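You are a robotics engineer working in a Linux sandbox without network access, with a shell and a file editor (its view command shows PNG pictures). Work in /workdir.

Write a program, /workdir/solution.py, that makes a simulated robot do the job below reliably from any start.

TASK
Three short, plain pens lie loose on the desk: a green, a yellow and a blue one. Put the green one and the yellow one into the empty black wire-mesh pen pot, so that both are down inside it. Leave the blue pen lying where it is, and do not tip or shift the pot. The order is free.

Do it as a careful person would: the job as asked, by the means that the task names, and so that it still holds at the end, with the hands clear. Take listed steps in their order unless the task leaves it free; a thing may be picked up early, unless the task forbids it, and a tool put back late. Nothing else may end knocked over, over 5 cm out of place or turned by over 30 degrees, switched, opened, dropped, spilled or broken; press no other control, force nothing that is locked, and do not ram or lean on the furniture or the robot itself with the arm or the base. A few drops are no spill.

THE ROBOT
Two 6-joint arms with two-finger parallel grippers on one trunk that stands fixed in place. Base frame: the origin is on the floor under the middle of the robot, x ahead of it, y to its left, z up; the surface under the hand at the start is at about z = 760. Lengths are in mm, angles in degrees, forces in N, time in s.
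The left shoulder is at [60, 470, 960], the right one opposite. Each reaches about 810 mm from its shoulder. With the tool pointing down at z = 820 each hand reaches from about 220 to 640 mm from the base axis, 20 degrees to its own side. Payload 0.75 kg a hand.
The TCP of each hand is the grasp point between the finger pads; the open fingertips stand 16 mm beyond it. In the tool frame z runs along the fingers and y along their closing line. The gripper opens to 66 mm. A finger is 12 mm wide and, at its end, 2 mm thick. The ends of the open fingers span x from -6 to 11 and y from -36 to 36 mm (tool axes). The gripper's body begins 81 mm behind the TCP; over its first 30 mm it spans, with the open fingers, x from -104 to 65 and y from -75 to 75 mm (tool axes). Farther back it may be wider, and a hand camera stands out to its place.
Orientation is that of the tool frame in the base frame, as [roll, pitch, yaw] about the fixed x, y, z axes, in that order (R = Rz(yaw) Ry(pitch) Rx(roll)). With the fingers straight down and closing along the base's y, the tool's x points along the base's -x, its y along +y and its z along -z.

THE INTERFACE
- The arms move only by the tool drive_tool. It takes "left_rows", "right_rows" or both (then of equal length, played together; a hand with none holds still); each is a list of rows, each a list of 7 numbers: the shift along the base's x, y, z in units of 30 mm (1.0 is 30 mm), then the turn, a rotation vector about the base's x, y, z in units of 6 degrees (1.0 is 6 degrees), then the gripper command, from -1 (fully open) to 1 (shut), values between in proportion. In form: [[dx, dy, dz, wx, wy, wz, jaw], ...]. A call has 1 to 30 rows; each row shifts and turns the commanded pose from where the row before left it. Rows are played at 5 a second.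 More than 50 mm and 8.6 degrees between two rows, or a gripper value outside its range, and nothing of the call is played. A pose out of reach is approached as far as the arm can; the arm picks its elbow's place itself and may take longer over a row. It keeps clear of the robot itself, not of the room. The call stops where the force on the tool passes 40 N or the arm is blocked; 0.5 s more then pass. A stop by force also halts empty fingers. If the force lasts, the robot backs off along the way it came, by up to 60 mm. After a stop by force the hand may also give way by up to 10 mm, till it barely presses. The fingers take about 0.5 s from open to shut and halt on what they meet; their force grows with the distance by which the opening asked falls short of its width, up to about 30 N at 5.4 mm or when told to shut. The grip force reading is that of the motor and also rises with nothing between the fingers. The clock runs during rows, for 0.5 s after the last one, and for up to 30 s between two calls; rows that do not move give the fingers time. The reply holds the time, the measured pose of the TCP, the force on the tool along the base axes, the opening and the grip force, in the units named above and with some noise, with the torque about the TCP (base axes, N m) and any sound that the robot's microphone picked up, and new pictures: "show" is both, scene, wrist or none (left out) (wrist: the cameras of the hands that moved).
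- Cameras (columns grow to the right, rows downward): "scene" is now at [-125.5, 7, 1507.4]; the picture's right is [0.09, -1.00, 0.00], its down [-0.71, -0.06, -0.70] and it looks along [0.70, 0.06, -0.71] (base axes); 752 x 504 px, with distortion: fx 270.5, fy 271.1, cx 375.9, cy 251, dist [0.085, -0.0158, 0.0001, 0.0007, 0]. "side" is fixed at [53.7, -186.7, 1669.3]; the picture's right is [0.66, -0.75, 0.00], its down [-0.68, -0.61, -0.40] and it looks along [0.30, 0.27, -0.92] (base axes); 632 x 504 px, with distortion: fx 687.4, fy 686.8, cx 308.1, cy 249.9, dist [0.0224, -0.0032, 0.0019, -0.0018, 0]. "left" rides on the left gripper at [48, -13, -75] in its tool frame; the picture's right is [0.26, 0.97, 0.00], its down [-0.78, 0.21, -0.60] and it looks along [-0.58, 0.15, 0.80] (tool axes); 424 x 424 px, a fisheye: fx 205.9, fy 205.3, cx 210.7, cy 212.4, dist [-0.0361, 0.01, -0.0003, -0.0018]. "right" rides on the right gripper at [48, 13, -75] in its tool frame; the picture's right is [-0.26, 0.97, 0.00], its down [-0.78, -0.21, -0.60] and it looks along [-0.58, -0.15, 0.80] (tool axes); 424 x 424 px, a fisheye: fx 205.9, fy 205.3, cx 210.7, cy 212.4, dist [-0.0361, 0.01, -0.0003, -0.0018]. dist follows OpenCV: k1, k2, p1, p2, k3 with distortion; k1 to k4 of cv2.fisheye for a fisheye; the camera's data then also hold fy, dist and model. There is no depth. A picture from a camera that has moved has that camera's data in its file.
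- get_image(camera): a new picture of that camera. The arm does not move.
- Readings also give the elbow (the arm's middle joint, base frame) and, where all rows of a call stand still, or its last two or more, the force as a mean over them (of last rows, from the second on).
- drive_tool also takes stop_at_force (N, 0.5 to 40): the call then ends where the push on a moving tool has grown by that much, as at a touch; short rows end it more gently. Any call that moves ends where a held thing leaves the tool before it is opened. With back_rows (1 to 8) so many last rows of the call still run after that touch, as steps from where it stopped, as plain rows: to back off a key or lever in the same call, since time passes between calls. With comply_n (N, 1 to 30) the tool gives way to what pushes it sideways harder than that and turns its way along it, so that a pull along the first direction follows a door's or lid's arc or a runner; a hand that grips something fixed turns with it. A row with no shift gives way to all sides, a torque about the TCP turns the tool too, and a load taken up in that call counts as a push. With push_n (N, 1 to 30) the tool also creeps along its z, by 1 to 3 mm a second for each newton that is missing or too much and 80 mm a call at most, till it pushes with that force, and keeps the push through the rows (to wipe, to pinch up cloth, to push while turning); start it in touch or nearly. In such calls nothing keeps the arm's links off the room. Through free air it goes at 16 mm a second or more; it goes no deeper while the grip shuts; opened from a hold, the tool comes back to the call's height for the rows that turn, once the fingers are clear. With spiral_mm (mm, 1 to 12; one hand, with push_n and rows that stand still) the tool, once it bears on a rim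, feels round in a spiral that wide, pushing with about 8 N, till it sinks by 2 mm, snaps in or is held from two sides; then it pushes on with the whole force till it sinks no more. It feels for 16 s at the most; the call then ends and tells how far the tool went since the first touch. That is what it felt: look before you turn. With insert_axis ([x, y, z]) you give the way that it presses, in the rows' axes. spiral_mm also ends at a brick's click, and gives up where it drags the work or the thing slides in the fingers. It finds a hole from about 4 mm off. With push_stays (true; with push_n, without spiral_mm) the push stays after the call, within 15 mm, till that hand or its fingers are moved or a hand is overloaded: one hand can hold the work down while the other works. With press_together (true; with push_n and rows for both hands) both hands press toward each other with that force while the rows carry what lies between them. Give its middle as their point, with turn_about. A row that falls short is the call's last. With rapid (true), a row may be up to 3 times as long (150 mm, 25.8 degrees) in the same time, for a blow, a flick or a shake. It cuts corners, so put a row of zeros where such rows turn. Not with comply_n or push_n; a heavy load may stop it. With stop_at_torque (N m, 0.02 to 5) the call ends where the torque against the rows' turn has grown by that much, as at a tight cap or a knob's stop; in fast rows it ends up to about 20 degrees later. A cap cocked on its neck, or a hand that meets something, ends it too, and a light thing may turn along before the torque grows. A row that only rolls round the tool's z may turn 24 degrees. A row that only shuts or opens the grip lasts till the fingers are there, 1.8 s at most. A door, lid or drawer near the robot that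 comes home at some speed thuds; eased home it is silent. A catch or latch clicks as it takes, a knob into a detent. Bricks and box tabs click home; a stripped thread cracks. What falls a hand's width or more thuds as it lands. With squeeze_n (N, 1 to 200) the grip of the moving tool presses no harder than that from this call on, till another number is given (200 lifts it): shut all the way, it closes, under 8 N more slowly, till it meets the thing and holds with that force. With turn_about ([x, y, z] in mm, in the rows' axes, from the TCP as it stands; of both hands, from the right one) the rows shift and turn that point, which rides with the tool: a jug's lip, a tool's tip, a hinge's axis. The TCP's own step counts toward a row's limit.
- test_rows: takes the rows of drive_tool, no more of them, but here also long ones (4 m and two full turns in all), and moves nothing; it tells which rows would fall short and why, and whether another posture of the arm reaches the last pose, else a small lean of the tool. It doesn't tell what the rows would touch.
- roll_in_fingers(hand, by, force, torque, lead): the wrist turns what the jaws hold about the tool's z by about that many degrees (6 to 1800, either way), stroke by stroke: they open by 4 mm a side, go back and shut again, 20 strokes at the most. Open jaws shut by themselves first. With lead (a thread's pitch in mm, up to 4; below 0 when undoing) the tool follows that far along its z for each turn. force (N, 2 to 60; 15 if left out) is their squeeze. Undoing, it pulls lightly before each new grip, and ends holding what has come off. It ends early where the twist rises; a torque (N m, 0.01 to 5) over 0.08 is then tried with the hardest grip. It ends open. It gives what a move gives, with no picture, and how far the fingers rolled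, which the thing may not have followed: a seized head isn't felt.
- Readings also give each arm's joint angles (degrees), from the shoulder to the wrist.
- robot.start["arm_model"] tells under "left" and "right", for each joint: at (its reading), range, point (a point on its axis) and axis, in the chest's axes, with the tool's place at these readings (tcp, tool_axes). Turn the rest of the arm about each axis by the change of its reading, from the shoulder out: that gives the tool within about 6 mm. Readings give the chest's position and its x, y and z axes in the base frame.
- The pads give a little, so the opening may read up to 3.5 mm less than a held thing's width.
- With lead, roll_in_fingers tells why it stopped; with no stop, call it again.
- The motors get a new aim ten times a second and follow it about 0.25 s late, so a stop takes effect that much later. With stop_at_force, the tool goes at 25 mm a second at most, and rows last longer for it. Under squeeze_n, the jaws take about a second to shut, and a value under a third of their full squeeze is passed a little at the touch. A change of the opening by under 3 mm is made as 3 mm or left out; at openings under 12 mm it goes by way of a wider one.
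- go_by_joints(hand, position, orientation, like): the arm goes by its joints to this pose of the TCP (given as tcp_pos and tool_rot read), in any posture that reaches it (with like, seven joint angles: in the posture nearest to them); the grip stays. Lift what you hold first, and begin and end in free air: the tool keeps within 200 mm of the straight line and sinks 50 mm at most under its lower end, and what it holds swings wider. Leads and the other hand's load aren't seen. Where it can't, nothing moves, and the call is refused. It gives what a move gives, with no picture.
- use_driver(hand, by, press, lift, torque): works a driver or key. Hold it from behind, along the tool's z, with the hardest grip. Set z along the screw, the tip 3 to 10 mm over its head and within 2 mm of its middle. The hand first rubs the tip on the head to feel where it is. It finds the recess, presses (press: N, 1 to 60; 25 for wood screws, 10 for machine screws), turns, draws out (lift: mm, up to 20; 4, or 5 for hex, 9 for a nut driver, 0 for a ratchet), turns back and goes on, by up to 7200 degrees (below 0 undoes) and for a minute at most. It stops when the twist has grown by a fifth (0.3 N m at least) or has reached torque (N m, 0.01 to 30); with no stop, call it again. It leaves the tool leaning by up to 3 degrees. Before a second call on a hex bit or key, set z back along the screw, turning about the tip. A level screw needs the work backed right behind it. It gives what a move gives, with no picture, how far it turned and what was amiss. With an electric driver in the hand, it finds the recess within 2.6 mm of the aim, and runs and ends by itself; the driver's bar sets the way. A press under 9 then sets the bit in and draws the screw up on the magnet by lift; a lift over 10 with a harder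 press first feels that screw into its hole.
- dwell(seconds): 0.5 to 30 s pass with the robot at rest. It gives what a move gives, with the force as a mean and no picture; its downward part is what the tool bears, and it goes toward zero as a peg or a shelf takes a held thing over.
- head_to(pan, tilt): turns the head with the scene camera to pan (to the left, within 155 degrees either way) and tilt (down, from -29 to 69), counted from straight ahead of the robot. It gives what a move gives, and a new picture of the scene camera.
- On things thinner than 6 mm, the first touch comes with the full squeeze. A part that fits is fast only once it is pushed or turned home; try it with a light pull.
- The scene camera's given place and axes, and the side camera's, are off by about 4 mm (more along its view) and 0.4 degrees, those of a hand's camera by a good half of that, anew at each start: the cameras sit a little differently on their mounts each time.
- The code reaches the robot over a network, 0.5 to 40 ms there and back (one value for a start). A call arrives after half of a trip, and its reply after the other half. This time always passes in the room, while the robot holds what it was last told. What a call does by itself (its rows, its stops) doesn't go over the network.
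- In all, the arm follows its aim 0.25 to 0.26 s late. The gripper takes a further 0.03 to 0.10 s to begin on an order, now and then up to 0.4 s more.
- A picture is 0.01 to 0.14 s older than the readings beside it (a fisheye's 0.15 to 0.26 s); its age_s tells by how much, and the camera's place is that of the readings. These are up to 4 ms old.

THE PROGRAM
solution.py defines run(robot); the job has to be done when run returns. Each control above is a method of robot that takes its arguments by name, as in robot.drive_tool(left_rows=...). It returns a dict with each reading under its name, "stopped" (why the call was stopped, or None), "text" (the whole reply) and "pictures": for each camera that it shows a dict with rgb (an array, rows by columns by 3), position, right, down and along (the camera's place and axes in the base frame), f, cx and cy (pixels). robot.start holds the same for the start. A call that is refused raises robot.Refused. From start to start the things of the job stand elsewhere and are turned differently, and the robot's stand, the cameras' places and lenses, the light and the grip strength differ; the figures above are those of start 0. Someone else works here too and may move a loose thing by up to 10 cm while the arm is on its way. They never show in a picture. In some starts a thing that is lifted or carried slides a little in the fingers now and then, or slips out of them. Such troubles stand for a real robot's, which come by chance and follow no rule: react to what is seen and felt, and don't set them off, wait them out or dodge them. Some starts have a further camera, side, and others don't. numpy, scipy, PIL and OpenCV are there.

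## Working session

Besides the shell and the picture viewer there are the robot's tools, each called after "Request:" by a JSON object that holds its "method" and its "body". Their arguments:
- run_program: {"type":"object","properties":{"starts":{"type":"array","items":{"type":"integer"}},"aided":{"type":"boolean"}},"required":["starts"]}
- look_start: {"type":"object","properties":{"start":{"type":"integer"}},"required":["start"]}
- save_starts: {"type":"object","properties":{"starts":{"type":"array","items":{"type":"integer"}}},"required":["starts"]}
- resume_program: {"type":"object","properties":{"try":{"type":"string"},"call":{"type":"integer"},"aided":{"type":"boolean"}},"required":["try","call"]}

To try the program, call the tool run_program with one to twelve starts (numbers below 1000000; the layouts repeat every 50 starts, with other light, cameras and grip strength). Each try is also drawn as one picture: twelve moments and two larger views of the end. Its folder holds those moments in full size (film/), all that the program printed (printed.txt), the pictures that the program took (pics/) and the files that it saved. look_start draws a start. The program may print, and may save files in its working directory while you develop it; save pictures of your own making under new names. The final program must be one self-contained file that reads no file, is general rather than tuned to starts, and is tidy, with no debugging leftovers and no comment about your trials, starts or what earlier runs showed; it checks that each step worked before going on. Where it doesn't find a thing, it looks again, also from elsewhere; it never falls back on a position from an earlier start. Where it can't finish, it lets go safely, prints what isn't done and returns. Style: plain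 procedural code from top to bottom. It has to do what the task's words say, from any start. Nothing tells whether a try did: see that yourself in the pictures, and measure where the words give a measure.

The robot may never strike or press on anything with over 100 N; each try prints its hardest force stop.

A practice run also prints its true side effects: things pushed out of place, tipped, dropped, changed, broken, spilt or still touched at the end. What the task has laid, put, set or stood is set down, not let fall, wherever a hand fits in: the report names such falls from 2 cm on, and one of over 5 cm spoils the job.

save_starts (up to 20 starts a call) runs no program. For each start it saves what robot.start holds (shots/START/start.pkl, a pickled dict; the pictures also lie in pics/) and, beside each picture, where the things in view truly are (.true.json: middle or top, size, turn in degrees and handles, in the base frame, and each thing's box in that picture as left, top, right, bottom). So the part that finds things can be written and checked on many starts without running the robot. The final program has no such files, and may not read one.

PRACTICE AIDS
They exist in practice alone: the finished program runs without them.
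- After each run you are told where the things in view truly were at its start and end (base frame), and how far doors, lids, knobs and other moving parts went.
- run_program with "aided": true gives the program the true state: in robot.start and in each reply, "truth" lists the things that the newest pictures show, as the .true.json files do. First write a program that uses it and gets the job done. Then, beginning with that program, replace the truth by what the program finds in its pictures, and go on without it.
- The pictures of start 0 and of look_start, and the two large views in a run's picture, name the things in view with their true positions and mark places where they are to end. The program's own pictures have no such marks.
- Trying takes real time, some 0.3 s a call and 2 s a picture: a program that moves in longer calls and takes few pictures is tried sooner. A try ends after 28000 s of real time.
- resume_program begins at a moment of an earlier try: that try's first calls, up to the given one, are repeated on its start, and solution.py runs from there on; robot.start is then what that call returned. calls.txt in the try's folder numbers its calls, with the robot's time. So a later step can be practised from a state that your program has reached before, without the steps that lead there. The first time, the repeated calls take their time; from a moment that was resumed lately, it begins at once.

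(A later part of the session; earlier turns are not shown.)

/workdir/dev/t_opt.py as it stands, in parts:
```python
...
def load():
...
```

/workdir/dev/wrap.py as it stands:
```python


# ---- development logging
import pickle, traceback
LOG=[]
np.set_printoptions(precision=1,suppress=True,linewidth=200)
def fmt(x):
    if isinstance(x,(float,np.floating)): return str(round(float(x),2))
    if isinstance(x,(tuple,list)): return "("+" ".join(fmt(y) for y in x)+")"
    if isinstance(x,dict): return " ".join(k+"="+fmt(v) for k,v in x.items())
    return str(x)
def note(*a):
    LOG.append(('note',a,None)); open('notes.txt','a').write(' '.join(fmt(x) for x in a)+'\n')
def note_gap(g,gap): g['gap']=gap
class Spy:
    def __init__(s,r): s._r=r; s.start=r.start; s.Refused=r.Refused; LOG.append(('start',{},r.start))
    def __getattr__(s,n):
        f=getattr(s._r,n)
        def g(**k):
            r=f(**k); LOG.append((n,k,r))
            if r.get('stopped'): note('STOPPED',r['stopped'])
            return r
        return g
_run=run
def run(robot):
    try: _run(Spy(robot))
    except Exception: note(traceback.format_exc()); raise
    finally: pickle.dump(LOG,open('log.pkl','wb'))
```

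```bash
cd /workdir && ls dev/parts && wc -l dev/parts/*.py solution.py && cat dev/build.sh dev/clean.sh dev/ed.py && cmp solution.py dev/solution_044.py && echo same
```

```text
10_const.py
20_cam.py
25_pen.py
30_pot.py
40_shape.py
50_move.py
55_look.py
60_plan.py
70_task.py
   35 dev/parts/10_const.py
   92 dev/parts/20_cam.py
   88 dev/parts/25_pen.py
   72 dev/parts/30_pot.py
   88 dev/parts/40_shape.py
  119 dev/parts/50_move.py
   92 dev/parts/55_look.py
  170 dev/parts/60_plan.py
  214 dev/parts/70_task.py
  937 solution.py
 1907 total
cd /workdir; cat dev/parts/*.py dev/wrap.py > solution.py; python3 -m py_compile solution.py
cd /workdir; cat dev/parts/*.py | grep -v "^ *note(\|^ *note_gap(" > solution.py; python3 -m py_compile solution.py; python3 -m pyflakes solution.py 2>/dev/null; grep -c "" solution.py; awk 'length>120{print FILENAME": "FNR": "length}' solution.py; grep -n "note" solution.py
def sub(f,a,b):
    p='/workdir/dev/parts/'+f; s=open(p).read(); assert s.count(a)==1,(f,a,s.count(a)); open(p,'w').write(s.replace(a,b))
same
```

```bash
cd /workdir && cat dev/parts/00*.py dev/parts/60_plan.py
```

```text
# ---------------------------------------------------------------- planning

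PLATFORM_X, PLATFORM_Z = 181.0, 832.0   # the robot keeps its hands out of what is nearer and lower


def clearance(points, rim, blue):
    """How far each point is from the pot and, if its ends are known, from the blue pen."""
    gaps = np.hypot(np.maximum(apart(points, rim) - POT_RADIUS, 0.0), np.maximum(points[:, 2] - RIM_Z, 0.0))
    if blue is not None:
        to_blue = np.linalg.norm(points[:, None] - np.linspace(*blue, 17), axis=2).min(axis=1)
        gaps = np.minimum(gaps, to_blue - PEN_RADIUS)
    return gaps


def grasp_pose(arm, grasp, height=0.0):
    """The pinch and rotation for taking a lying pen at the inset from its first end, or on the way there.

    The last stretch follows the camera's line of sight, so the pen shows between the
    fingertips. Higher up, the hand stays back so that its fingers don't hide the pen.
    """
    near, far = grasp["ends"]
    heading = heading_of(far - near) + grasp["yaw"]
    rotation = tool_rotation(heading, grasp["tilt"], grasp["roll"])
    backs = np.r_[0.0, np.array([22.0, 48.0, 100.0]) + max(grasp["inset"] - 25.0, 0.0)]
    low, back = min(height, 60.0), np.interp(height, [20.0, 60.0, 120.0, 200.0], backs)
    way = low * sight_line(arm, rotation) + (height - low) * UP - back * level(heading)
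    return near + grasp["inset"] * unit(far - near) + way, rotation


def turned(ends, turn):
    """Where a pen lies once its first end is drawn round by this angle. The other end stays."""
    near, far = ends
    return np.array([far + apart(near, far) * level(heading_of(near - far) + turn), far])


def sweep_of(grasp):
    """The step along the desk with which the open fingers turn a pen, their play included."""
    near, far = grasp["ends"]
    step = (turned(grasp["ends"], grasp["turn"])[0] - near) * (1.0 - grasp["inset"] / apart(near, far))
    return step + 7.0 * unit(step)


def risk_of(arm, grasp, rim, blue):
    """A cost for how near a grasp comes to other things and to the joints' ends; infinite if too near."""
    ends, body = grasp["ends"], hand_points(PICK_OPENING)
    pinch, rotation = grasp_pose(arm, grasp)
    way = [grasp_pose(arm, grasp, height)[0] for height in (200.0, 90.0, 60.0, 40.0, 20.0, -6.0)]
    if grasp["turn"]:
        way += [pinch + part * sweep_of(grasp) for part in (0.5, 1.0)]
        pen = np.vstack([np.linspace(*turned(ends, part * grasp["turn"]), 8)[:5] for part in (0.5, 1.0)])
    else:   # the pen swings into line as the fingers shut
        pen = pinch + np.linspace(25.0, 70.0, 4)[:, None] * level(heading_of(ends[1] - ends[0]) + grasp["yaw"])
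    way = np.array(way + [np.r_[way[-1][:2], CARRY_Z]])
    as_seen = way[:, None] + rotation.apply(body)
    as_read = way[:, None] + (arm["lean"].inv() * rotation).apply(body)
    doubt = 0.05 * np.linalg.norm(body, axis=1)   # the tool's lean is known only roughly
    gap = min(np.min([clearance(points, rim, blue) - doubt for points in as_seen]),
              as_read[as_read[..., 2] < PLATFORM_Z, 0].min() - PLATFORM_X)
    if grasp["turn"] or grasp["yaw"]:
        gap = min(gap, clearance(pen, rim, blue).min() - PEN_RADIUS)
    note_gap(grasp, gap)
    if gap < 3.0:
        return np.inf
    beyond = as_seen[-1, :, 0].max() - ends[:, 0].max()   # the desk's far side is crowded
    worst = max(strain(arm, place, rotation) for place in way)
    return max(18.0 - gap, 0.0) ** 2 / 8 + max(beyond - 40.0, 0.0) / 6 + worst


def plan_grasp(arm, ends, turn, rim, blue):
    """The least awkward way to take a pen by its first end or, with a turn, to draw that end round.

    None if there is no way. The yaw is the hand's heading counted from the pen's.
    """
    best, widest = None, 50.0 if turn else 10.0
    yaws = sorted(np.arange(-widest, widest + 1.0, 10.0), key=abs)
    for tilt, yaw, roll in itertools.product((38.0, 32.0, 26.0, 20.0, 12.0), yaws, (0.0, -8.0, 8.0)):
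        across = max(abs(yaw), abs(yaw - turn))
        wedge = np.sin(np.radians(across)) / np.tan(np.radians(73.0 - tilt))   # a sloping finger rides on the pen
        cost = (4.0 + abs(turn) / 10 if turn else 0.6 * (38.0 - tilt)) + 20.0 * wedge ** 2 + (roll / 4) ** 2
        cost += sum(max(4.0 - np.linalg.norm(other - [tilt, yaw, roll]) / 4, 0.0) for other in arm["tried"])
        if across > widest or (best and cost >= best["cost"]):
            continue
        grasp = {"ends": ends, "turn": turn, "shift": False, "tilt": tilt, "yaw": yaw, "roll": roll,
                 "inset": 11.0 + abs(yaw) / 4 if turn else 9.0}
        cost += risk_of(arm, grasp, rim, blue)
        if cost < (best["cost"] if best else np.inf):
            best = dict(grasp, cost=cost)
    return best


def plan_shift(arm, ends, rim, blue):
    """The least awkward way to take a pen anywhere along its length, only to lay it elsewhere; or None."""
    best = None
    for inset, tilt, roll in itertools.product((25.0, 15.0, 35.0, 45.0, 55.0), (12.0, 24.0, 0.0), (0.0, -8.0, 8.0)):
        grasp = {"ends": ends, "turn": 0.0, "shift": True, "tilt": tilt, "yaw": 0.0, "roll": roll, "inset": inset}
        cost = inset / 10 + (roll / 4) ** 2 + risk_of(arm, grasp, rim, blue)
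        if cost < (best["cost"] if best else np.inf):
            best = dict(grasp, cost=cost)
    return best


def lift_over(points, radius, gap):
    """For each row of points: the lift that keeps them gap from a level ring round the origin."""
    room = gap ** 2 - (apart(points, 0.0) - radius) ** 2
    return np.where(room > 0, np.sqrt(np.abs(room)) - points[..., 2], -np.inf).max(axis=1)


def release_offset(heading, tilt, tip):
    """Where to let go, from the rim's centre, of a pen whose free end is at tip in the tool frame.

    The hand leans away from the heading and the pen back toward it. Both go straight
    down as deep as the fingers stay clear of the rim, and the pen of one that leans
    across the pot. The cost is the pen's fall, and more where it comes near the wall.
    """
    rotation = tool_rotation(heading, -tilt)
    shifts = np.arange(-24.0, 15.0)[:, None, None] * level(heading)
    body = rotation.apply(hand_points(RELEASE_OPENING)) + shifts
    pen = rotation.apply(np.linspace(tip, tip - PEN_LENGTH * unit(tip), 41)) + shifts
    pen_gap = MESH_RADIUS - PEN_RADIUS - apart(pen, 0.0).max(axis=1)
    height = np.maximum(lift_over(body, MESH_RADIUS, RIM_GAP),
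                        lift_over(pen, 0.0, 2 * PEN_RADIUS + 3.0) + LEANING_PEN_Z - RIM_Z)
    fall = height + pen[:, 0, 2] + POT_HEIGHT - 1.0
    cost = np.maximum(fall, 4.0) + np.maximum(RIM_GAP + 3.0 - pen_gap, 0.0) ** 2
    i = cost.argmin()
    return shifts[i, 0] + (height[i] + max(4.0 - fall[i], 0.0)) * UP, cost[i]


def plan_release(arm, rim, tip):
    """The heading and tilt that let the pen fall least, of those this arm reaches, or None."""
    heading, best = heading_of(arm["shoulder"] - rim), None
    for tilt in np.arange(5.0, 61.0, 5.0):
        offset, fall = release_offset(heading, tilt, tip)
        places = (rim + offset, np.r_[(rim + offset)[:2], CARRY_Z])
        cost = fall + max(strain(arm, place, tool_rotation(heading, -tilt)) for place in places)
        if fall < MOST_FALL - 3.0 and cost < (best["cost"] if best else np.inf):
            best = {"heading": heading, "tilt": tilt, "fall": fall, "cost": cost}
    return best


def best_take(arms, ends, rim, blue):
    """The cost, arm and grasp with which a pen is easiest to take and to put in."""
    best = (np.inf, None, None)
    for arm, way in itertools.product(arms, (ends, ends[::-1])):
        grasp = plan_grasp(arm, way, 0.0, rim, blue)
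        if grasp and grasp["cost"] < best[0]:
            tip = (PEN_LENGTH - grasp["inset"]) * level(86.0 - grasp["tilt"])[[1, 2, 0]]
            release = plan_release(arm, rim, tip)
            if release and grasp["cost"] + release["cost"] < best[0]:
                best = (grasp["cost"] + release["cost"], arm, grasp)
    return best


def choose(arms, colour, ends, rim, blue):
    """The arm and the grasp to begin with. A pen that lies awkwardly is first turned on the desk."""
    best = best_take(arms, ends, rim, blue)
    note('take', colour, best[0], best[1] and best[1]['hand'], best[2] and {k: v for k, v in best[2].items() if k != 'ends'})
    for turn, way, arm in itertools.product((25.0, -25.0, 50.0, -50.0), (ends, ends[::-1]), arms):
        if best[0] < 20.0:
            break
        grasp = plan_grasp(arm, way, turn, rim, blue)
        if grasp and grasp["cost"] < best[0]:
            cost = grasp["cost"] + best_take(arms, turned(way, turn), rim, blue)[0]
            if cost < best[0]:
                best = (cost, arm, grasp)
                note('sweep', colour, cost, arm['hand'], {k: v for k, v in grasp.items() if k != 'ends'})
    if best[0] == np.inf:
        raise Trouble(f"neither hand gets at the {colour} pen")
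    return best[1], dict(best[2], colour=colour)cat: 'dev/parts/00*.py': No such file or directory
```

```bash
cd /workdir && cat dev/parts/70_task.py
```

```text
# ---------------------------------------------------------------- the job

LOOKOUTS = [np.array([x, y, DESK_Z]) for y in (0.0, 220.0, -220.0) for x in (330.0, 480.0)]


def make_room(robot, arms, arm):
    for other in arms:
        if other is not arm:
            park(robot, other)


def find_pot(robot, arms, scene):
    """The rim's centre, and a hand's picture of the pot from above."""
    for spot, arm in itertools.product([search_pot(scene, DESK_AREA, 0.5)[0]] + LOOKOUTS, arms):
        make_room(robot, arms, arm)
        for _ in range(2):
            cam = look_at(robot, arm, spot)
            rim = see_pot(arm, cam, DESK_AREA) if cam else None
            if rim is None:
                break
            if apart(rim, spot) < 50.0:
                return rim, cam
            spot = rim
    raise Trouble("the pot isn't to be seen")


def find_pen(robot, arms, scene, colour, rim):
    """The pen's ends, the pot's rim and the blue pen's ends, as a hand sees them from over the pen."""
    for first_spot in [search_pen(scene, tint_of(scene, colour), DESK_AREA)[0]] + LOOKOUTS:
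        for arm in sorted(arms, key=lambda arm: apart(arm["shoulder"], first_spot)):
            make_room(robot, arms, arm)
            spot = first_spot
            for _ in range(2):
                cam = look_at(robot, arm, spot)
                if not cam:
                    break
                seen = see_pot(arm, cam, around(rim, 70.0), 0.55)
                ends = lying_pen(cam, colour, DESK_AREA)
                if ends is None:
                    break
                if is_whole(ends) and apart(ends.mean(axis=0), spot) < 60.0:
                    return ends, rim if seen is None else seen, lying_pen(cam, "blue", around(spot, 150.0))
                spot = ends.mean(axis=0)
    raise Trouble(f"the {colour} pen isn't to be seen")


def follow_pen(cam, grasp, slack):
    """The grasp with the pen's ends as seen now, if they are still about where they were."""
    ends = lying_pen(cam, grasp["colour"], around(grasp["ends"].mean(axis=0), slack + 10.0))
    if is_whole(ends):
        near, far = grasp["ends"]
        for way, least in ((ends, 0.0), (ends[::-1], 13.0)):   # the point is no hold
            if apart(way, grasp["ends"]).max() < slack and (way[1] - way[0]) @ (far - near) > 0:
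                return dict(grasp, ends=way, inset=max(grasp["inset"], least))
    raise Trouble(f"the {grasp['colour']} pen isn't seen where it was")


def follow_pot(arm, cam, rim, slack):
    """The rim's centre as seen now, if the pot is still about where it was."""
    expected = pot_in_view(cam, rim)
    seen = see_pot(arm, cam, around(rim, 130.0), 0.45 if expected else 0.62)
    if seen is None and not expected:
        return rim
    if seen is None or apart(seen, rim) > slack:
        raise Trouble("the pot isn't seen where it was")
    return seen


def pick(robot, arm, grasp, rim):
    """Come down on the pen step by step, watching it and the pot; then lift it, or only turn it."""
    rise(robot, arm)
    set_jaws(robot, arm, PICK_OPENING)
    move(robot, arm, *grasp_pose(arm, grasp, 200.0))
    cam = look(robot, arm)
    rim = follow_pot(arm, cam, rim, 60.0)
    grasp = follow_pen(cam, grasp, 60.0)
    blue = lying_pen(cam, "blue", around(grasp["ends"][0], 150.0))
    again = plan_grasp(arm, grasp["ends"], grasp["turn"], rim, blue)
    if again is None:
        raise Trouble(f"there is no room to take the {grasp['colour']} pen")
    grasp.update(again)
    arm["tried"].append(np.array([grasp["tilt"], grasp["yaw"], grasp["roll"]]))
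    note('again', {k: v for k, v in grasp.items() if k != 'ends'})
    for height, slack in ((120.0, 30.0), (60.0, 20.0), (20.0, 15.0)):
        move(robot, arm, *grasp_pose(arm, grasp, height))
        cam = look(robot, arm)
        note('pick', height, tool_pose(arm)[0] - grasp_pose(arm, grasp, height)[0])
        if height > 20.0:
            rim = follow_pot(arm, cam, rim, slack)
        grasp = follow_pen(cam, grasp, slack)
    settle(robot, arm, *grasp_pose(arm, grasp, 12.0), 25.0, 2.5)
    touch_desk(robot, arm)
    if grasp["turn"]:
        move(robot, arm, tool_pose(arm)[0] + sweep_of(grasp), step=4.0)
        note('swept', tool_pose(arm)[0] - grasp_pose(arm, grasp)[0] - sweep_of(grasp), arm['reading'][arm['hand'] + '_wrist_force'])
    else:
        for opening in (17.0, 13.5, 10.0, 6.5):   # little by little, so that the pen swings into line
            set_jaws(robot, arm, opening)
        if not grip(robot, arm):
            raise Trouble(f"the fingers have missed the {grasp['colour']} pen")
        note('shut', tool_pose(arm)[0] - grasp_pose(arm, grasp)[0], grasp['inset'], opening_of(arm), arm['reading'][arm['hand'] + '_wrist_force'])
        arm["grasp"], arm["tried"] = grasp, []
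    rise(robot, arm)


def put(robot, arm, rim):
    """Lower the held pen into the pot step by step, watching both, and let go at the bottom."""
    cam = look_at(robot, arm, rim) or look(robot, arm)
    tip = see_tip(arm, cam)
    rim = follow_pot(arm, cam, rim, 50.0)
    plan = plan_release(arm, rim, tip)
    if plan is None:
        lay_down(robot, arm, rim)
        raise Trouble(f"the {arm['hand']} hand doesn't reach into the pot")
    note('release', plan)
    rotation = tool_rotation(plan["heading"], -plan["tilt"])
    offset = release_offset(plan["heading"], plan["tilt"], tip)[0]
    for height, step, slack in ((95.0, 25.0, 28.0), (55.0, 12.0, 12.0), (22.0, 12.0, 8.0)):
        settle(robot, arm, rim + np.r_[offset[:2], max(height, offset[2] + 10.0)], rotation, step, 7.0)
        cam = look(robot, arm)
        seen = see_pot(arm, cam, around(rim, 130.0))
        note('put', height, seen)
        if seen is None or apart(seen, rim) > slack:
            raise Trouble("the pot isn't seen where it was")
        rim = seen
        if height > 50.0:
            tip = see_tip(arm, cam)
            offset, cost = release_offset(plan["heading"], plan["tilt"], tip)
            note('   offset', offset, cost)
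            if cost > plan["fall"] + 12.0:
                raise Trouble("the pen has slid in the fingers")
    move(robot, arm, rim + offset, rotation, 6.0)   # no correction here: the pen may rest on the other one
    note('down', tool_pose(arm)[0] - rim - offset, *search_pot(look(robot, arm), around(rim, 20.0), 0.5)[::2])
    if tool_pose(arm)[0][2] + rotation.apply(tip)[2] > rim[2] - POT_HEIGHT + MOST_FALL:
        raise Trouble("the pen doesn't get down into the pot")
    set_jaws(robot, arm, RELEASE_OPENING)
    arm["grasp"] = None
    rise(robot, arm)


def lay_down(robot, arm, rim):
    """Put the held pen back on the desk where it came from, or as near as the pot allows."""
    rise(robot, arm)
    pinch, rotation = grasp_pose(arm, arm["grasp"])
    points = np.vstack([pinch + rotation.apply(hand_points(PICK_OPENING)), np.linspace(*arm["grasp"]["ends"], 9)])
    shift = np.zeros(3)
    while clearance(points + shift, rim, None).min() < 8.0:
        shift += 10.0 * level(heading_of(pinch - rim))
    move(robot, arm, np.r_[(pinch + shift)[:2], CARRY_Z], rotation)
    move(robot, arm, pinch + shift + 20.0 * sight_line(arm, rotation), rotation)
    touch_desk(robot, arm)
    set_jaws(robot, arm, PICK_OPENING)
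    arm["grasp"] = None
    rise(robot, arm)


def check_grip(robot, arm):
    """After a step that didn't work: keep a pen that is held firmly, and else open the fingers."""
    if arm["grasp"]:
        set_jaws(robot, arm, 0.0)
        if not holds_pen(arm):
            arm["grasp"] = None
            set_jaws(robot, arm, RELEASE_OPENING)


def run(robot):
    arms = [new_arm(robot.start, hand) for hand in ("left", "right")]
    left_over, rim = list(WANTED), None
    try:
        for arm in arms:
            find_mount(robot, arm)
    except Trouble as trouble:
        print(f"Going on with the cameras' places as given: {trouble}.")

    for attempt in range(ROUNDS + 1):
        try:
            for arm in arms:
                check_grip(robot, arm)
                park(robot, arm)
            holder = next((arm for arm in arms if arm["grasp"]), None)
            scene = robot.head_to(pan=0.0, tilt=52.0)["pictures"]["scene"]
            note('ROUND', attempt)
            rim, cam = find_pot(robot, arms if attempt % 2 else arms[::-1], scene)
            left_over = [colour for colour in WANTED
                         if (holder and holder["grasp"]["colour"] == colour) or not pen_in_pot(cam, colour, rim)]
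            if not left_over or attempt == ROUNDS:
                break
            if holder:
                make_room(robot, arms, holder)
            else:
                colour = left_over[attempt % len(left_over)]
                ends, rim, blue = find_pen(robot, arms, scene, colour, rim)
                holder, grasp = choose(arms, colour, ends, rim, blue)
                make_room(robot, arms, holder)
                pick(robot, holder, grasp, rim)
            if holder["grasp"]:
                put(robot, holder, rim)
        except Trouble as trouble:
            note('TROUBLE', str(trouble))
            print(f"Looking again: {trouble}.")

    for arm in arms:
        try:
            if arm["grasp"] and holds_pen(arm):
                lay_down(robot, arm, rim)
            park(robot, arm)
        except Trouble as trouble:
            print(f"Not tidied up: {trouble}.")
    for colour in left_over:
        print(f"Not done: the {colour} pen isn't seen in the pot.")
    if not left_over:
        print("Done: the green and the yellow pen are in the pot.")
```

```bash
cd /workdir && cat dev/parts/10_const.py dev/parts/50_move.py dev/parts/55_look.py dev/parts/40_shape.py
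```

```text
"""Put the green and the yellow pen into the wire-mesh pen pot.

The fingers fit only a little way into the pot. So each pen is taken by one end
with the hand at a slant, turned to hang down, lowered until its free end is
just over the pot's floor, and let go there. A pen that leaves the hand no room
is first turned on the desk. The head camera tells roughly where things are; the
cameras on the hands confirm them and guide every close move.

Lengths are in mm, angles in degrees, places in the base frame unless noted.
"""
import itertools

import cv2
import numpy as np
from scipy.spatial.transform import Rotation

WANTED = ("green", "yellow")
ROUNDS = 14   # how often a pen may be gone for, in all

UP = np.array([0.0, 0.0, 1.0])
DESK_Z = 760.0
DESK_AREA = ((210.0, 640.0), (-440.0, 440.0))   # the x and y range that is searched
PEN_LENGTH, PEN_RADIUS = 80.0, 3.5
POT_HEIGHT, POT_RADIUS, MESH_RADIUS = 98.0, 40.0, 39.0
PEN_Z, RIM_Z = DESK_Z + PEN_RADIUS, DESK_Z + POT_HEIGHT
LEANING_PEN_Z = DESK_Z + 23.0   # where a pen that leans in the pot crosses the pot's axis

CARRY_Z = RIM_Z + 100.0   # the pinch's height at which a hanging pen clears the pot
PICK_OPENING, RELEASE_OPENING = 22.0, 13.0
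RIM_GAP = 9.0   # kept between the fingers and the middle of the rim
MOST_FALL = 45.0   # a pen whose free end is higher over the pot's floor isn't let go


class Trouble(Exception):
    """A step didn't work; the message says what was seen or felt."""


# ---------------------------------------------------------------- moving

FRICTION = np.array([0.12, 0.8, 0.3, 0.2, 0.15, 0.0])   # how far each joint trails its command


def tool_pose(arm):
    """The pinch and the tool's rotation."""
    reading, hand = arm["reading"], arm["hand"]
    rotation = Rotation.from_euler("xyz", reading[hand + "_tool_rot"], degrees=True)
    return reading[hand + "_tcp_pos"] + rotation.apply(PINCH), arm["lean"] * rotation


def opening_of(arm):
    return arm["reading"][arm["hand"] + "_grip_width"]


def holds_pen(arm):
    """Whether the shut fingers are as far apart as with a pen between them."""
    return 3.8 < opening_of(arm) < 2 * PEN_RADIUS


def play(robot, arm, rows):
    for first in range(0, len(rows), 30):
        part = [[float(v) for v in row] + [arm["jaw"]] for row in rows[first:first + 30]]
        try:
            arm["reading"] = robot.drive_tool(**{arm["hand"] + "_rows": part})
        except robot.Refused as refusal:
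            raise Trouble(f"a move of the {arm['hand']} arm was refused: {refusal}")
        if arm["reading"]["stopped"]:
            arm["lead"] = np.zeros(6)
            raise Trouble(f"the {arm['hand']} arm stopped: {arm['reading']['stopped']}")


def move(robot, arm, pinch, rotation=None, step=25.0):
    """Take the pinch along a straight line, with each joint's command leading by its friction."""
    here, now = tool_pose(arm)
    first = joints_for(arm, here, arm["lean"].inv() * now)
    last = joints_for(arm, pinch, arm["lean"].inv() * (now if rotation is None else rotation))
    turns = [pose_for(arm, first + t * (last - first))[1] for t in np.linspace(0.0, 1.0, 13)]
    sweep = 12 * max(np.degrees((b * a.inv()).magnitude()) for a, b in zip(turns, turns[1:]))
    count = int(max(np.linalg.norm(pinch - here) / step, sweep / 5.0)) + 1
    joints, rows = first, []
    command = pose_for(arm, first + FRICTION * arm["lead"])
    for t in np.arange(1, count + 1) / count:
        aim = joints_for(arm, here + t * (pinch - here), pose_for(arm, first + t * (last - first))[1])
        arm["lead"] = np.clip(arm["lead"] + (aim - joints) / 0.06, -1.0, 1.0)
        point, turn = pose_for(arm, aim + FRICTION * arm["lead"])
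        shift = point - turn.apply(PINCH) - command[0] + command[1].apply(PINCH)
        rows.append([*shift / 30.0, *(turn * command[1].inv()).as_rotvec(degrees=True) / 6.0])
        joints, command = aim, (point, turn)
    play(robot, arm, rows + [np.zeros(6)] * 2)


def settle(robot, arm, pinch, rotation, step, within):
    """Move, and correct once if need be. More would press ever harder on anything in the way."""
    for _ in range(2):
        move(robot, arm, pinch, rotation, step)
        miss = np.linalg.norm(tool_pose(arm)[0] - pinch)
        if miss < within:
            return
    if miss > within + 4.0:
        raise Trouble(f"the {arm['hand']} hand stays {miss:.0f} mm from its place")


def set_jaws(robot, arm, opening):
    arm["jaw"] = 1.0 - opening / 33.0
    try:
        play(robot, arm, np.zeros((4, 6)))
    except Trouble:   # a pen that shifts between the fingers ends the call early
        play(robot, arm, np.zeros((4, 6)))


def grip(robot, arm):
    """Shut the fingers; whether they hold a pen squarely and firmly.

    A weak hold is taken anew. Empty fingers stay shut, so as not to shove a pen beside them.
    """
    for reopened in (11.0, 11.0, PICK_OPENING):
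        set_jaws(robot, arm, 0.0)
        note('   grip', opening_of(arm), arm["reading"][arm["hand"] + "_gripper_force"])
        if 4.6 < opening_of(arm) < 6.3 and arm["reading"][arm["hand"] + "_gripper_force"] > 12.0:
            return True
        if opening_of(arm) < 1.5:
            break
        set_jaws(robot, arm, reopened)
    return False


def touch_desk(robot, arm):
    """Sink along the line of sight until the fingertips rest on something, then ease off."""
    way, short = sight_line(arm, tool_pose(arm)[1]), []
    while tool_pose(arm)[0][2] > DESK_Z - 15.0 and len(short) < 25:
        before = tool_pose(arm)[0]
        move(robot, arm, before - 3.0 * way)
        short.append(3.0 - before[2] + tool_pose(arm)[0][2])
        note('   touch', tool_pose(arm)[0], arm['reading'][arm['hand'] + '_wrist_force'])
        if sum(short[-2:]) > 4.5 and arm["reading"][arm["hand"] + "_wrist_force"][2] > 10.0:
            play(robot, arm, [[0.0, 0.0, sum(short[-3:]) / 30.0, 0.0, 0.0, 0.0]])
            note('   eased', tool_pose(arm)[0], arm['reading'][arm['hand'] + '_wrist_force'])
            return
    raise Trouble(f"the {arm['hand']} hand doesn't feel the desk")


def rise(robot, arm):
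    """Straight up till the hand and its pen are higher than the pot; slowly at first."""
    for height, step in ((min(tool_pose(arm)[0][2] + 30.0, CARRY_Z), 10.0), (CARRY_Z, 25.0)):
        pinch = tool_pose(arm)[0]
        if pinch[2] < height - 10.0:
            move(robot, arm, np.r_[pinch[:2], height], step=step)


def park(robot, arm):
    """Out of the other hand's way and out of the head camera's view of the pot."""
    place = np.array([330.0, arm["side"] * 330.0, CARRY_Z + 30.0])
    if np.linalg.norm(tool_pose(arm)[0] - place) > 30.0:
        rise(robot, arm)
        move(robot, arm, place, tool_rotation(arm["side"] * 150.0, 0.0))


# ---------------------------------------------------------------- the hand's camera

def turn_view(cam, turn, pivot):
    cam["position"] = pivot + turn.apply(cam["position"] - pivot)
    for axis in ("right", "down", "along"):
        cam[axis] = turn.apply(cam[axis])


def look(robot, arm):
    """A picture of the hand's camera, with its place corrected and the fingers marked."""
    cam = dict(robot.get_image(camera=arm["hand"])["pictures"][arm["hand"]])
    pinch, rotation = tool_pose(arm)
    turn_view(cam, arm["lean"], pinch)
    cam["position"] = cam["position"] + rotation.apply(arm["mount"])
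    fingers = finger_points(opening_of(arm) + 3.0)
    outline = project(cam, pinch + rotation.apply(fingers[fingers[:, 2] > -55.0] + 1.5 * UP))
    mask = np.zeros(cam["rgb"].shape[:2], np.uint8)
    outline = np.vstack([outline, len(mask) * np.array([[-0.5, 1.0], [1.5, 1.0]])])
    cam["fingers"] = cv2.fillConvexPoly(mask, cv2.convexHull(outline.astype(np.int32)), 1) > 0
    return cam


def look_at(robot, arm, spot):
    """A picture of a spot on the desk from high above and a little aside; None if out of reach."""
    heading = heading_of(arm["shoulder"] - spot)
    for tilt in (22.0, 32.0, 42.0):
        rotation = tool_rotation(heading, -tilt)
        camera = np.r_[spot[:2], DESK_Z] + 280.0 * (UP + np.tan(np.radians(tilt - 2.0)) * level(heading))
        pinch = camera - rotation.apply(arm["camera"])
        if strain(arm, pinch, rotation) < np.inf:
            rise(robot, arm)
            move(robot, arm, pinch, rotation)
            return look(robot, arm)
    return None


def finger_scores(cam, pinch, rotation, opening, mounts, gap):
    """How well the dark fingertips fit a picture, with the camera shifted by each of mounts."""
    shade, votes = shade_of(cam, gap), []
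    for mirror in (1.0, -1.0):
        corners = pinch + rotation.apply((FINGER_OUTLINE + [0.0, opening / 2, 0.0]) * [1.0, mirror, 1.0])
        sights = unit(corners - cam["position"])
        for a, b, outward in zip(corners, corners[1:], sights - sights.mean(axis=0)):
            points = np.linspace(a, b, 10)[1:-1] - rotation.apply(mounts)[:, None]
            votes.append(np.tanh(edge_contrast(cam, shade, points, b - a, outward, gap) / 0.4))
    return np.nan_to_num(np.hstack(votes)).mean(axis=1)


def find_mount(robot, arm):
    """Measure where the camera sits on the hand, from the fingertips seen against the wall."""
    move(robot, arm, np.array([420.0, arm["side"] * 450.0, 1150.0]), tool_rotation(-arm["side"] * 150.0, -75.0))
    views = []
    for opening in (66.0, 40.0):
        set_jaws(robot, arm, opening)
        views.append((look(robot, arm), *tool_pose(arm), opening_of(arm)))
    mount, score = climb(lambda tries, gap: np.mean([finger_scores(*view, tries, gap) for view in views], axis=0),
                         np.zeros((1, 3)), [3.0] * 3, [0.4, 0.4, 0.8], (5.0, 2.5, 1.2))
    note('mount', arm['hand'], mount, score)
    if score > 0.45 and np.linalg.norm(mount) < 14.0:
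        arm["mount"] = mount
    set_jaws(robot, arm, PICK_OPENING)


def see_pot(arm, cam, area, least=0.45):
    """The rim's centre, or None. The pot stands upright, so its axis corrects the arm's lean."""
    rim, axis, score = search_pot(cam, area, arm["doubt"])
    note('   pot', rim, np.degrees(axis[:2]), score)
    if score < least:
        return None
    turn, pinch = Rotation.align_vectors([UP], [axis])[0], tool_pose(arm)[0]
    arm["lean"], arm["doubt"] = turn * arm["lean"], max(0.6 * arm["doubt"], 1.5)
    turn_view(cam, turn, pinch)
    return pinch + turn.apply(rim - pinch)


def see_tip(arm, cam):
    """Where the held pen's free end is in the tool frame. The pen can swing only between the fingers."""
    grasp = arm["grasp"]
    pinch, rotation = tool_pose(arm)
    slants = np.arange(10.0, 110.0)
    arc = (PEN_LENGTH - grasp["inset"] - 4.0) * level(slants)[:, [1, 2, 0]]
    band = arc[:, None] + np.linspace(-6.0, 6.0, 13)[:, None] * [0.0, 1.0, 0.0]
    tint = sample(cam, tint_of(cam, grasp["colour"]), pinch + rotation.apply(band.reshape(-1, 3)).reshape(band.shape))
    tint = np.nan_to_num(tint).max(axis=1)
    strength = np.median(tint[:15])
    gone = np.convolve(tint < 0.5 * strength, np.ones(4), "valid") == 4
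    note('   tip', strength, slants[gone.argmax()])
    if not holds_pen(arm) or strength < 0.08 or not gone.any():
        raise Trouble(f"the {grasp['colour']} pen isn't seen in the fingers")
    return (PEN_LENGTH - grasp["inset"]) * unit(arc[gone.argmax()])


# ---------------------------------------------------------------- the hand's shape and reach

# Where the fingertips hold a pen, in the tool frame. The hand's shape is counted from there.
PINCH = np.array([0.0, 0.0, 13.0])
FINGER_OUTLINE = np.array([[15.0, 14.4, -25.0], [9.3, 2.5, 3.0], [9.3, 0.1, 3.0],
                           [0.1, 0.1, 3.0], [-4.3, 1.3, -8.0]])   # a shut fingertip, as its camera sees it


def tool_rotation(heading, tilt, roll=0.0):
    """The hand's camera on the heading's side, the fingers tilted toward it, then rolled about it."""
    return Rotation.from_euler("ZXY", [heading, roll, -tilt], degrees=True) * Rotation.from_euler("x", np.pi)


def finger_points(opening):
    back = np.arange(0.0, 92.0, 3.0)
    middle = np.interp(back, [0, 65], [3.4, 1.5])
    wide = np.interp(back, [0, 50, 62, 75], [5.3, 20.4, 29, 25])
    thick = opening / 2 + np.interp(back, [0, 50, 60], [1.8, 24.2, 28])
    return np.vstack([np.c_[middle + a * wide, b * thick, 3.0 - back] for a in (-1, 0, 1) for b in (-1, 0, 1)])


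def hand_points(opening):
    """Points on the fingers, their rail, the camera and the handle."""
    points = [finger_points(opening)]
    for low, high in (([-30, -72, -125], [30, 72, -94]),
                      ([36, -24, -101], [65, 24, -79]),
                      ([-104, -25, -138], [-40, 25, -94])):
        edges = [np.linspace(a, b, int((b - a) / 14) + 2) for a, b in zip(low, high)]
        points.append(np.stack(np.meshgrid(*edges), axis=-1).reshape(-1, 3))
    return np.vstack(points)


def new_arm(start, hand):
    """What the program keeps about one arm."""
    model = start["arm_model"][hand]
    shoulder, elbow, wrist = np.array(model["point"])[[1, 3, 5]]
    side = 1.0 if hand == "left" else -1.0
    return {"hand": hand,
            "side": side,
            "camera": np.array([48.0, -13.0 * side, -75.0]) - PINCH,
            "shoulder": shoulder + start["chest position"],
            "links": np.linalg.norm([elbow - shoulder, wrist - elbow, model["tcp"] - wrist], axis=1),
            "lead": np.zeros(6),           # -1 to 1 a joint: the way in which it last moved
            "lean": Rotation.identity(),   # from the tool's rotation as read to the one as seen
            "doubt": 4.0,                  # how far that lean may still be off
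            "mount": np.zeros(3),          # from the camera's place as given to the one as seen
            "jaw": -1.0,
            "tried": [],                   # tilt, yaw and roll of the grasps tried since the last good one
            "grasp": None,                 # set while a pen is held
            "reading": start}


def sight_line(arm, rotation):
    """The step from the pinch toward the hand's camera that gains 1 mm of height."""
    way = rotation.apply(arm["camera"])
    return way / way[2]


def joints_for(arm, pinch, rotation):
    """Bearing, upper arm's slope from upright, elbow's bend and the three wrist angles."""
    upper, fore, hand = arm["links"]
    wrist = pinch - rotation.apply(PINCH + hand * UP) - arm["shoulder"]
    bend = np.arccos(np.clip((wrist @ wrist - upper ** 2 - fore ** 2) / (2 * upper * fore), -1.0, 1.0))
    bearing = np.arctan2(wrist[1], wrist[0])
    slope = np.arctan2(np.hypot(*wrist[:2]), wrist[2]) - np.arctan2(fore * np.sin(bend), upper + fore * np.cos(bend))
    forearm = Rotation.from_euler("ZY", [bearing, slope + bend])
    return np.degrees([bearing, slope, bend, *(forearm.inv() * rotation).as_euler("ZYZ")])


def pose_for(arm, joints):
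    upper, fore, hand = arm["links"]
    first = Rotation.from_euler("ZY", joints[:2], degrees=True)
    second = first * Rotation.from_euler("Y", joints[2], degrees=True)
    rotation = second * Rotation.from_euler("ZYZ", joints[3:], degrees=True)
    wrist = arm["shoulder"] + first.apply(upper * UP) + second.apply(fore * UP)
    return wrist + rotation.apply(PINCH + hand * UP), rotation


def strain(arm, pinch, rotation):
    """0 for an easy posture, more near the ends of the joints' ranges, infinite beyond them.

    The ranges stop short of a straight elbow or wrist, where the force readings go wild.
    """
    joints = joints_for(arm, pinch, arm["lean"].inv() * rotation)
    room = np.minimum(joints - [-120, -20, 28, -125, 10, -168], [120, 76, 150, 125, 120, 168] - joints)
    return np.inf if room.min() < 0 else 6.0 * np.sum(np.maximum(1.0 - room / [5, 12, 25, 15, 10, 10], 0.0) ** 2)
```

```bash
cd /workdir && cat dev/wrap.py dev/t_seq.py dev/summ.py dev/stale.py; ls dev runs 2>/dev/null | head -120
```

```text
# ---- development logging
import pickle, traceback
LOG=[]
np.set_printoptions(precision=1,suppress=True,linewidth=200)
def fmt(x):
    if isinstance(x,(float,np.floating)): return str(round(float(x),2))
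    if isinstance(x,(tuple,list)): return "("+" ".join(fmt(y) for y in x)+")"
    if isinstance(x,dict): return " ".join(k+"="+fmt(v) for k,v in x.items())
    return str(x)
def note(*a):
    LOG.append(('note',a,None)); open('notes.txt','a').write(' '.join(fmt(x) for x in a)+'\n')
def note_gap(g,gap): g['gap']=gap
class Spy:
    def __init__(s,r): s._r=r; s.start=r.start; s.Refused=r.Refused; LOG.append(('start',{},r.start))
    def __getattr__(s,n):
        f=getattr(s._r,n)
        def g(**k):
            r=f(**k); LOG.append((n,k,r))
            if r.get('stopped'): note('STOPPED',r['stopped'])
            return r
        return g
_run=run
def run(robot):
    try: _run(Spy(robot))
    except Exception: note(traceback.format_exc()); raise
    finally: pickle.dump(LOG,open('log.pkl','wb'))
import sys,pickle,numpy as np,itertools
from multiprocessing import Pool
src=open('/workdir/solution.py').read().split('# ---- development logging')[0]
for a,b in zip(sys.argv[2::2],sys.argv[3::2]):
    assert a in src,a; src=src.replace(a,b)
def note(*a): pass
def note_gap(g,gap): g['gap']=gap
exec(src)
L=pickle.load(open('/workdir/runs/027_start2/log.pkl','rb')); start=L[0][2]
arms=[new_arm(start,h) for h in('left','right')]
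pen=lambda x,y,a: np.array([x,y,PEN_Z])+np.array([-38,38])[:,None]*level(a)
def seq(e,rim,blue):
    out=[]
    for k in range(6):
        try: arm,g=choose(arms,'green',e,rim,blue)
        except Trouble: return out+['XXX']
        out.append('%s%d/%d/%d g%d c%d'%('T%d:'%g['turn'] if g['turn'] else '',g['tilt'],g['yaw'],g['roll'],min(g['gap'],99),g['cost']))
        if not g['turn']: return out
        e=turned(g['ends'],g['turn'])
    return out+['LOOP']
def lay(a):
    px,oy,dx,dy=a; rim=np.array([px+dx,oy+dy,RIM_Z]); blue=pen(px,oy+220,-20.)
    e=pen(px,oy+120,-20.) if dy>0 else pen(px,oy-120,20.)
    return seq(e,rim,blue)
def case(i):
    r=np.random.default_rng(i)
    while True:
        oy=r.choice([-50,0,50]); px=r.choice([400,450])
        rim=np.array([r.uniform(318,453),oy+r.uniform(-70,70),RIM_Z])
        blue=pen(px,oy+220,-20.)
        c=rim+r.uniform(45,170)*level(r.uniform(0,360))
        e=pen(c[0],c[1],r.uniform(0,360))
        pts=np.linspace(*e,17)
        if clearance(pts,rim,blue).min()>4.5 and 230<pts[:,0].min() and pts[:,0].max()<px+90: return e,rim,blue
def rnd(i): return seq(*case(i))
if __name__=='__main__':
  with Pool() as p:
    if sys.argv[1]=='lay':
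        A=[(px,oy,dx,dy) for px,oy in ((400,-50),(450,0),(450,50)) for dy in (58,45,-45,-58) for dx in (-85,-62,-40,-20)]
        for a,o in zip(A,p.map(lay,A)): print(a,' -> '.join(o))
    else:
        O=p.map(rnd,range(int(sys.argv[1])))
        import collections
        print(collections.Counter((o[-1] if o[-1] in('XXX','LOOP') else 'ok',len(o)) for o in O))
        for i,o in enumerate(O):
            if o[-1] in('XXX','LOOP'):
                e,rim,blue=case(i); print(i,'pot',rim[:2].round(),'pen',e.mean(0)[:2].round(),round(heading_of(e[1]-e[0])%180),' -> '.join(o))
import sys,glob,pickle,numpy as np,re
for run in sorted(sum([glob.glob(f'/workdir/runs/{a}*') for a in sys.argv[1:]],[]),key=lambda r:(r.split('/')[-1][:3],int(r.split('start')[-1]))):
    try: L=pickle.load(open(run+'/log.pkl','rb'))
    except Exception as e: print(run,e); continue
    T0={};T={};ev=[]
    for n,k,r in L:
        if n=='note':
            if k[0]=='TROUBLE': ev.append('T:'+re.sub(r'stopped in row (\d+) \(\w+ hand\):',r'r\1',k[1])[:60].replace('the ',''))
            if k[0]=='release': ev.append('rel%d/%d'%(k[1]['tilt'],k[1]['fall']))
            if k[0]=='shut': ev.append('w%.1f'%k[3])
            if 'Traceback' in str(k[0]): ev.append('CRASH')
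            continue
        for t in r.get('truth') or []:
            T[t['name']]=t; T0.setdefault(t['name'],t)
    out=[]
    if 'pen pot' in T:
        pot=np.array(T['pen pot']['centre'])
        out.append('pot(%d,%d) d%.1f'%(*T0['pen pot']['centre'][:2],np.linalg.norm(pot-T0['pen pot']['centre'])))
        for c in('green','yellow'):
            p=np.array(T[c+' mini pen']['centre']); out.append(c[0]+('IN' if np.linalg.norm((p-pot)[:2])<34 and p[2]<815 else '--OUT--'))
        out.append('blue d%.0f'%np.linalg.norm(np.array(T['blue mini pen']['centre'])-T0['blue mini pen']['centre']))
    print(run.split('/')[-1],*out,'|',' '.join(ev))


# ---- development: pretend that things were moved after they had been seen
_find_pen, _put, _count = find_pen, put, {'pen': 0, 'put': 0}
_rng = np.random.default_rng()
def _shift():
    s = _rng.uniform(30.0, 100.0) * level(_rng.uniform(0.0, 360.0)); note('STALE', s); return s
def find_pen(*a):
    ends, rim, blue = _find_pen(*a); _count['pen'] += 1
    if _count['pen'] == 1: ends = ends + _shift()
    return ends, rim, blue
def put(robot, arm, rim):
    _count['put'] += 1
    return _put(robot, arm, rim + _shift() if _count['put'] == 1 else rim)
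dev:
a1.py
a2.py
a3.py
a4.py
a5.py
build.sh
clean.sh
ed.py
geo.py
in2.pkl
kin.py
last_035.png
load.py
mc.pkl
mc2.pkl
mkset.py
p1.py
p2.py
p3.py
parts
parts_v1
parts_v2
parts_v3
parts_v4
parts_v5
parts_v6
parts_v7
plib.py
probe
rend.py
s1025.png
s42.png
s42b.png
set.pkl
set2.pkl
set3.pkl
sheet.py
show.sh
sol_032.py
solution_044.py
solution_30runs.py
stale.py
summ.py
t1.py
t2.py
t_band.py
t_band2.py
t_band3.py
t_band4.py
t_band5.py
t_calls.py
t_desc.py
t_desc2.py
t_desc3.py
t_fall.py
t_fing.py
t_fing2.py
t_fit.py
t_fit2.py
t_fit3.py
t_gap.py
t_grip.py
t_grip2.py
t_in2.py
t_in3.py
t_in4.py
t_ins.py
t_last.py
t_lead.py
t_lead2.py
t_m3.py
t_mask.py
t_mc.py
t_mc2.py
t_mc3.py
t_mc4.py
t_mc5.py
t_mount.py
t_mount2.py
t_moved.py
t_opt.py
t_opt2.py
t_opt3.py
t_ov.py
t_pen.py
t_pot.py
t_reach.py
t_rim.py
t_scene.py
t_seq.py
t_short.py
t_slip.py
t_slip2.py
t_slip3.py
t_sw.py
t_sw2.py
t_taper.py
t_tip.py
t_txt.py
t_view.py
t_when.py
wrap.py

runs:
002_start2
003_start1
003_start6
006_start6
007_start1
008_start0
008_start2
008_start3
008_start4
008_start5
008_start7
009_start0
010_start0
011_start1
012_start0
```

```bash
cd /workdir && python3 - <<'E'
import glob, json, numpy as np, collections
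S=collections.defaultdict(list)
for f in sorted(glob.glob('shots/*/pics/*scene*.true.json')):
    t=json.load(open(f))
    t=t if isinstance(t,list) else t.get('things',t)
    for o in t:
        c=o.get('centre') or o.get('top')
        S[o['name']].append(list(c)+list(o.get('size',[0,0,0])))
for k,v in S.items():
    v=np.array(v,float); print(k,len(v),v.min(0).round(),v.max(0).round())
E
ls shots | wc -l
```

```text
green mini pen 60 [ 400. -170.  763.    7.    7.   80.] [450. -70. 763.   7.   7.  80.]
pen pot 60 [320. -90. 809.  80.  80.  98.] [453.  99. 809.  80.  80.  98.]
yellow mini pen 60 [400.  70. 763.   7.   7.  80.] [450. 170. 763.   7.   7.  80.]
blue mini pen 60 [400. 170. 763.   7.   7.  80.] [450. 270. 763.   7.   7.  80.]
floral pocket mirror 58 [ 541. -195.  765.   85.   56.    9.] [591. -95. 765.  85.  56.   9.]
cream note card 56 [540. 140. 761. 100.  75.   1.] [590. 240. 761. 100.  75.   1.]
paste brush 54 [323. 350. 765.  18.  11. 155.] [373. 450. 765.  18.  11. 155.]
lemon print bag clip lever 42 [ 577. -318.  781.    0.    0.    0.] [ 627. -218.  781.    0.    0.    0.]
lemon print bag clip 31 [ 580. -317.  775.   34.   75.   11.] [ 630. -217.  775.   34.   75.   11.]
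order pad 47 [585. -10. 764. 105. 148.   8.] [635.  90. 764. 105. 148.   8.]
paper flower 35 [590. 235. 760.  36.  31.   1.] [640. 335. 760.  36.  31.   1.]
ink pad lid 35 [534. 330. 775.   0.   0.   0.] [584. 430. 775.   0.   0.   0.]
yellow flower magnet 23 [ 636. -276.  783.   20.   20.   10.] [ 686. -176.  783.   20.   20.   10.]
ink pad 30 [534. 330. 767. 110.  72.  14.] [584. 430. 767. 110.  72.  14.]
green note card 25 [640. 190. 761. 100.  75.   1.] [690. 240. 761. 100.  75.   1.]
long marker cap 14 [ 571. -418.  775.   12.   12.   29.] [ 621. -318.  775.   12.   12.   29.]
floral click pen 10 [ 616. -356.  774.   12.   10.  135.] [ 666. -256.  774.   12.   10.  135.]
mint sticky note pad 11 [ 654. -267.  774.   76.   76.    9.] [ 654. -167.  774.   76.   76.    9.]
grey floral bag clip lever 35 [ 569. -282.  781.    0.    0.    0.] [ 620. -182.  781.    0.    0.    0.]
teal highlighter 5 [ 629. -370.  776.   13.   13.  113.] [ 629. -320.  776.   13.   13.  113.]
pink flower magnet 17 [ 638. -252.  783.   20.   20.   10.] [ 688. -152.  783.   20.   20.   10.]
grey floral bag clip 20 [ 571. -280.  775.   34.   75.   11.] [ 622. -180.  775.   34.   75.   11.]
flower charm 4 [ 668. -273.  785.   48.   45.   12.] [ 668. -223.  785.   48.   45.   12.]
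rubber stamp 1 [600. 540. 799.  60.  32.  78.] [600. 540. 799.  60.  32.  78.]
correction tape supply reel 2 [ 641. -334.  775.    0.    0.    0.] [ 641. -284.  775.    0.    0.    0.]
lilac crystal pen 1 [ 605. -402.  774.    7.    7.   81.] [ 605. -402.  774.    7.    7.   81.]
60
```

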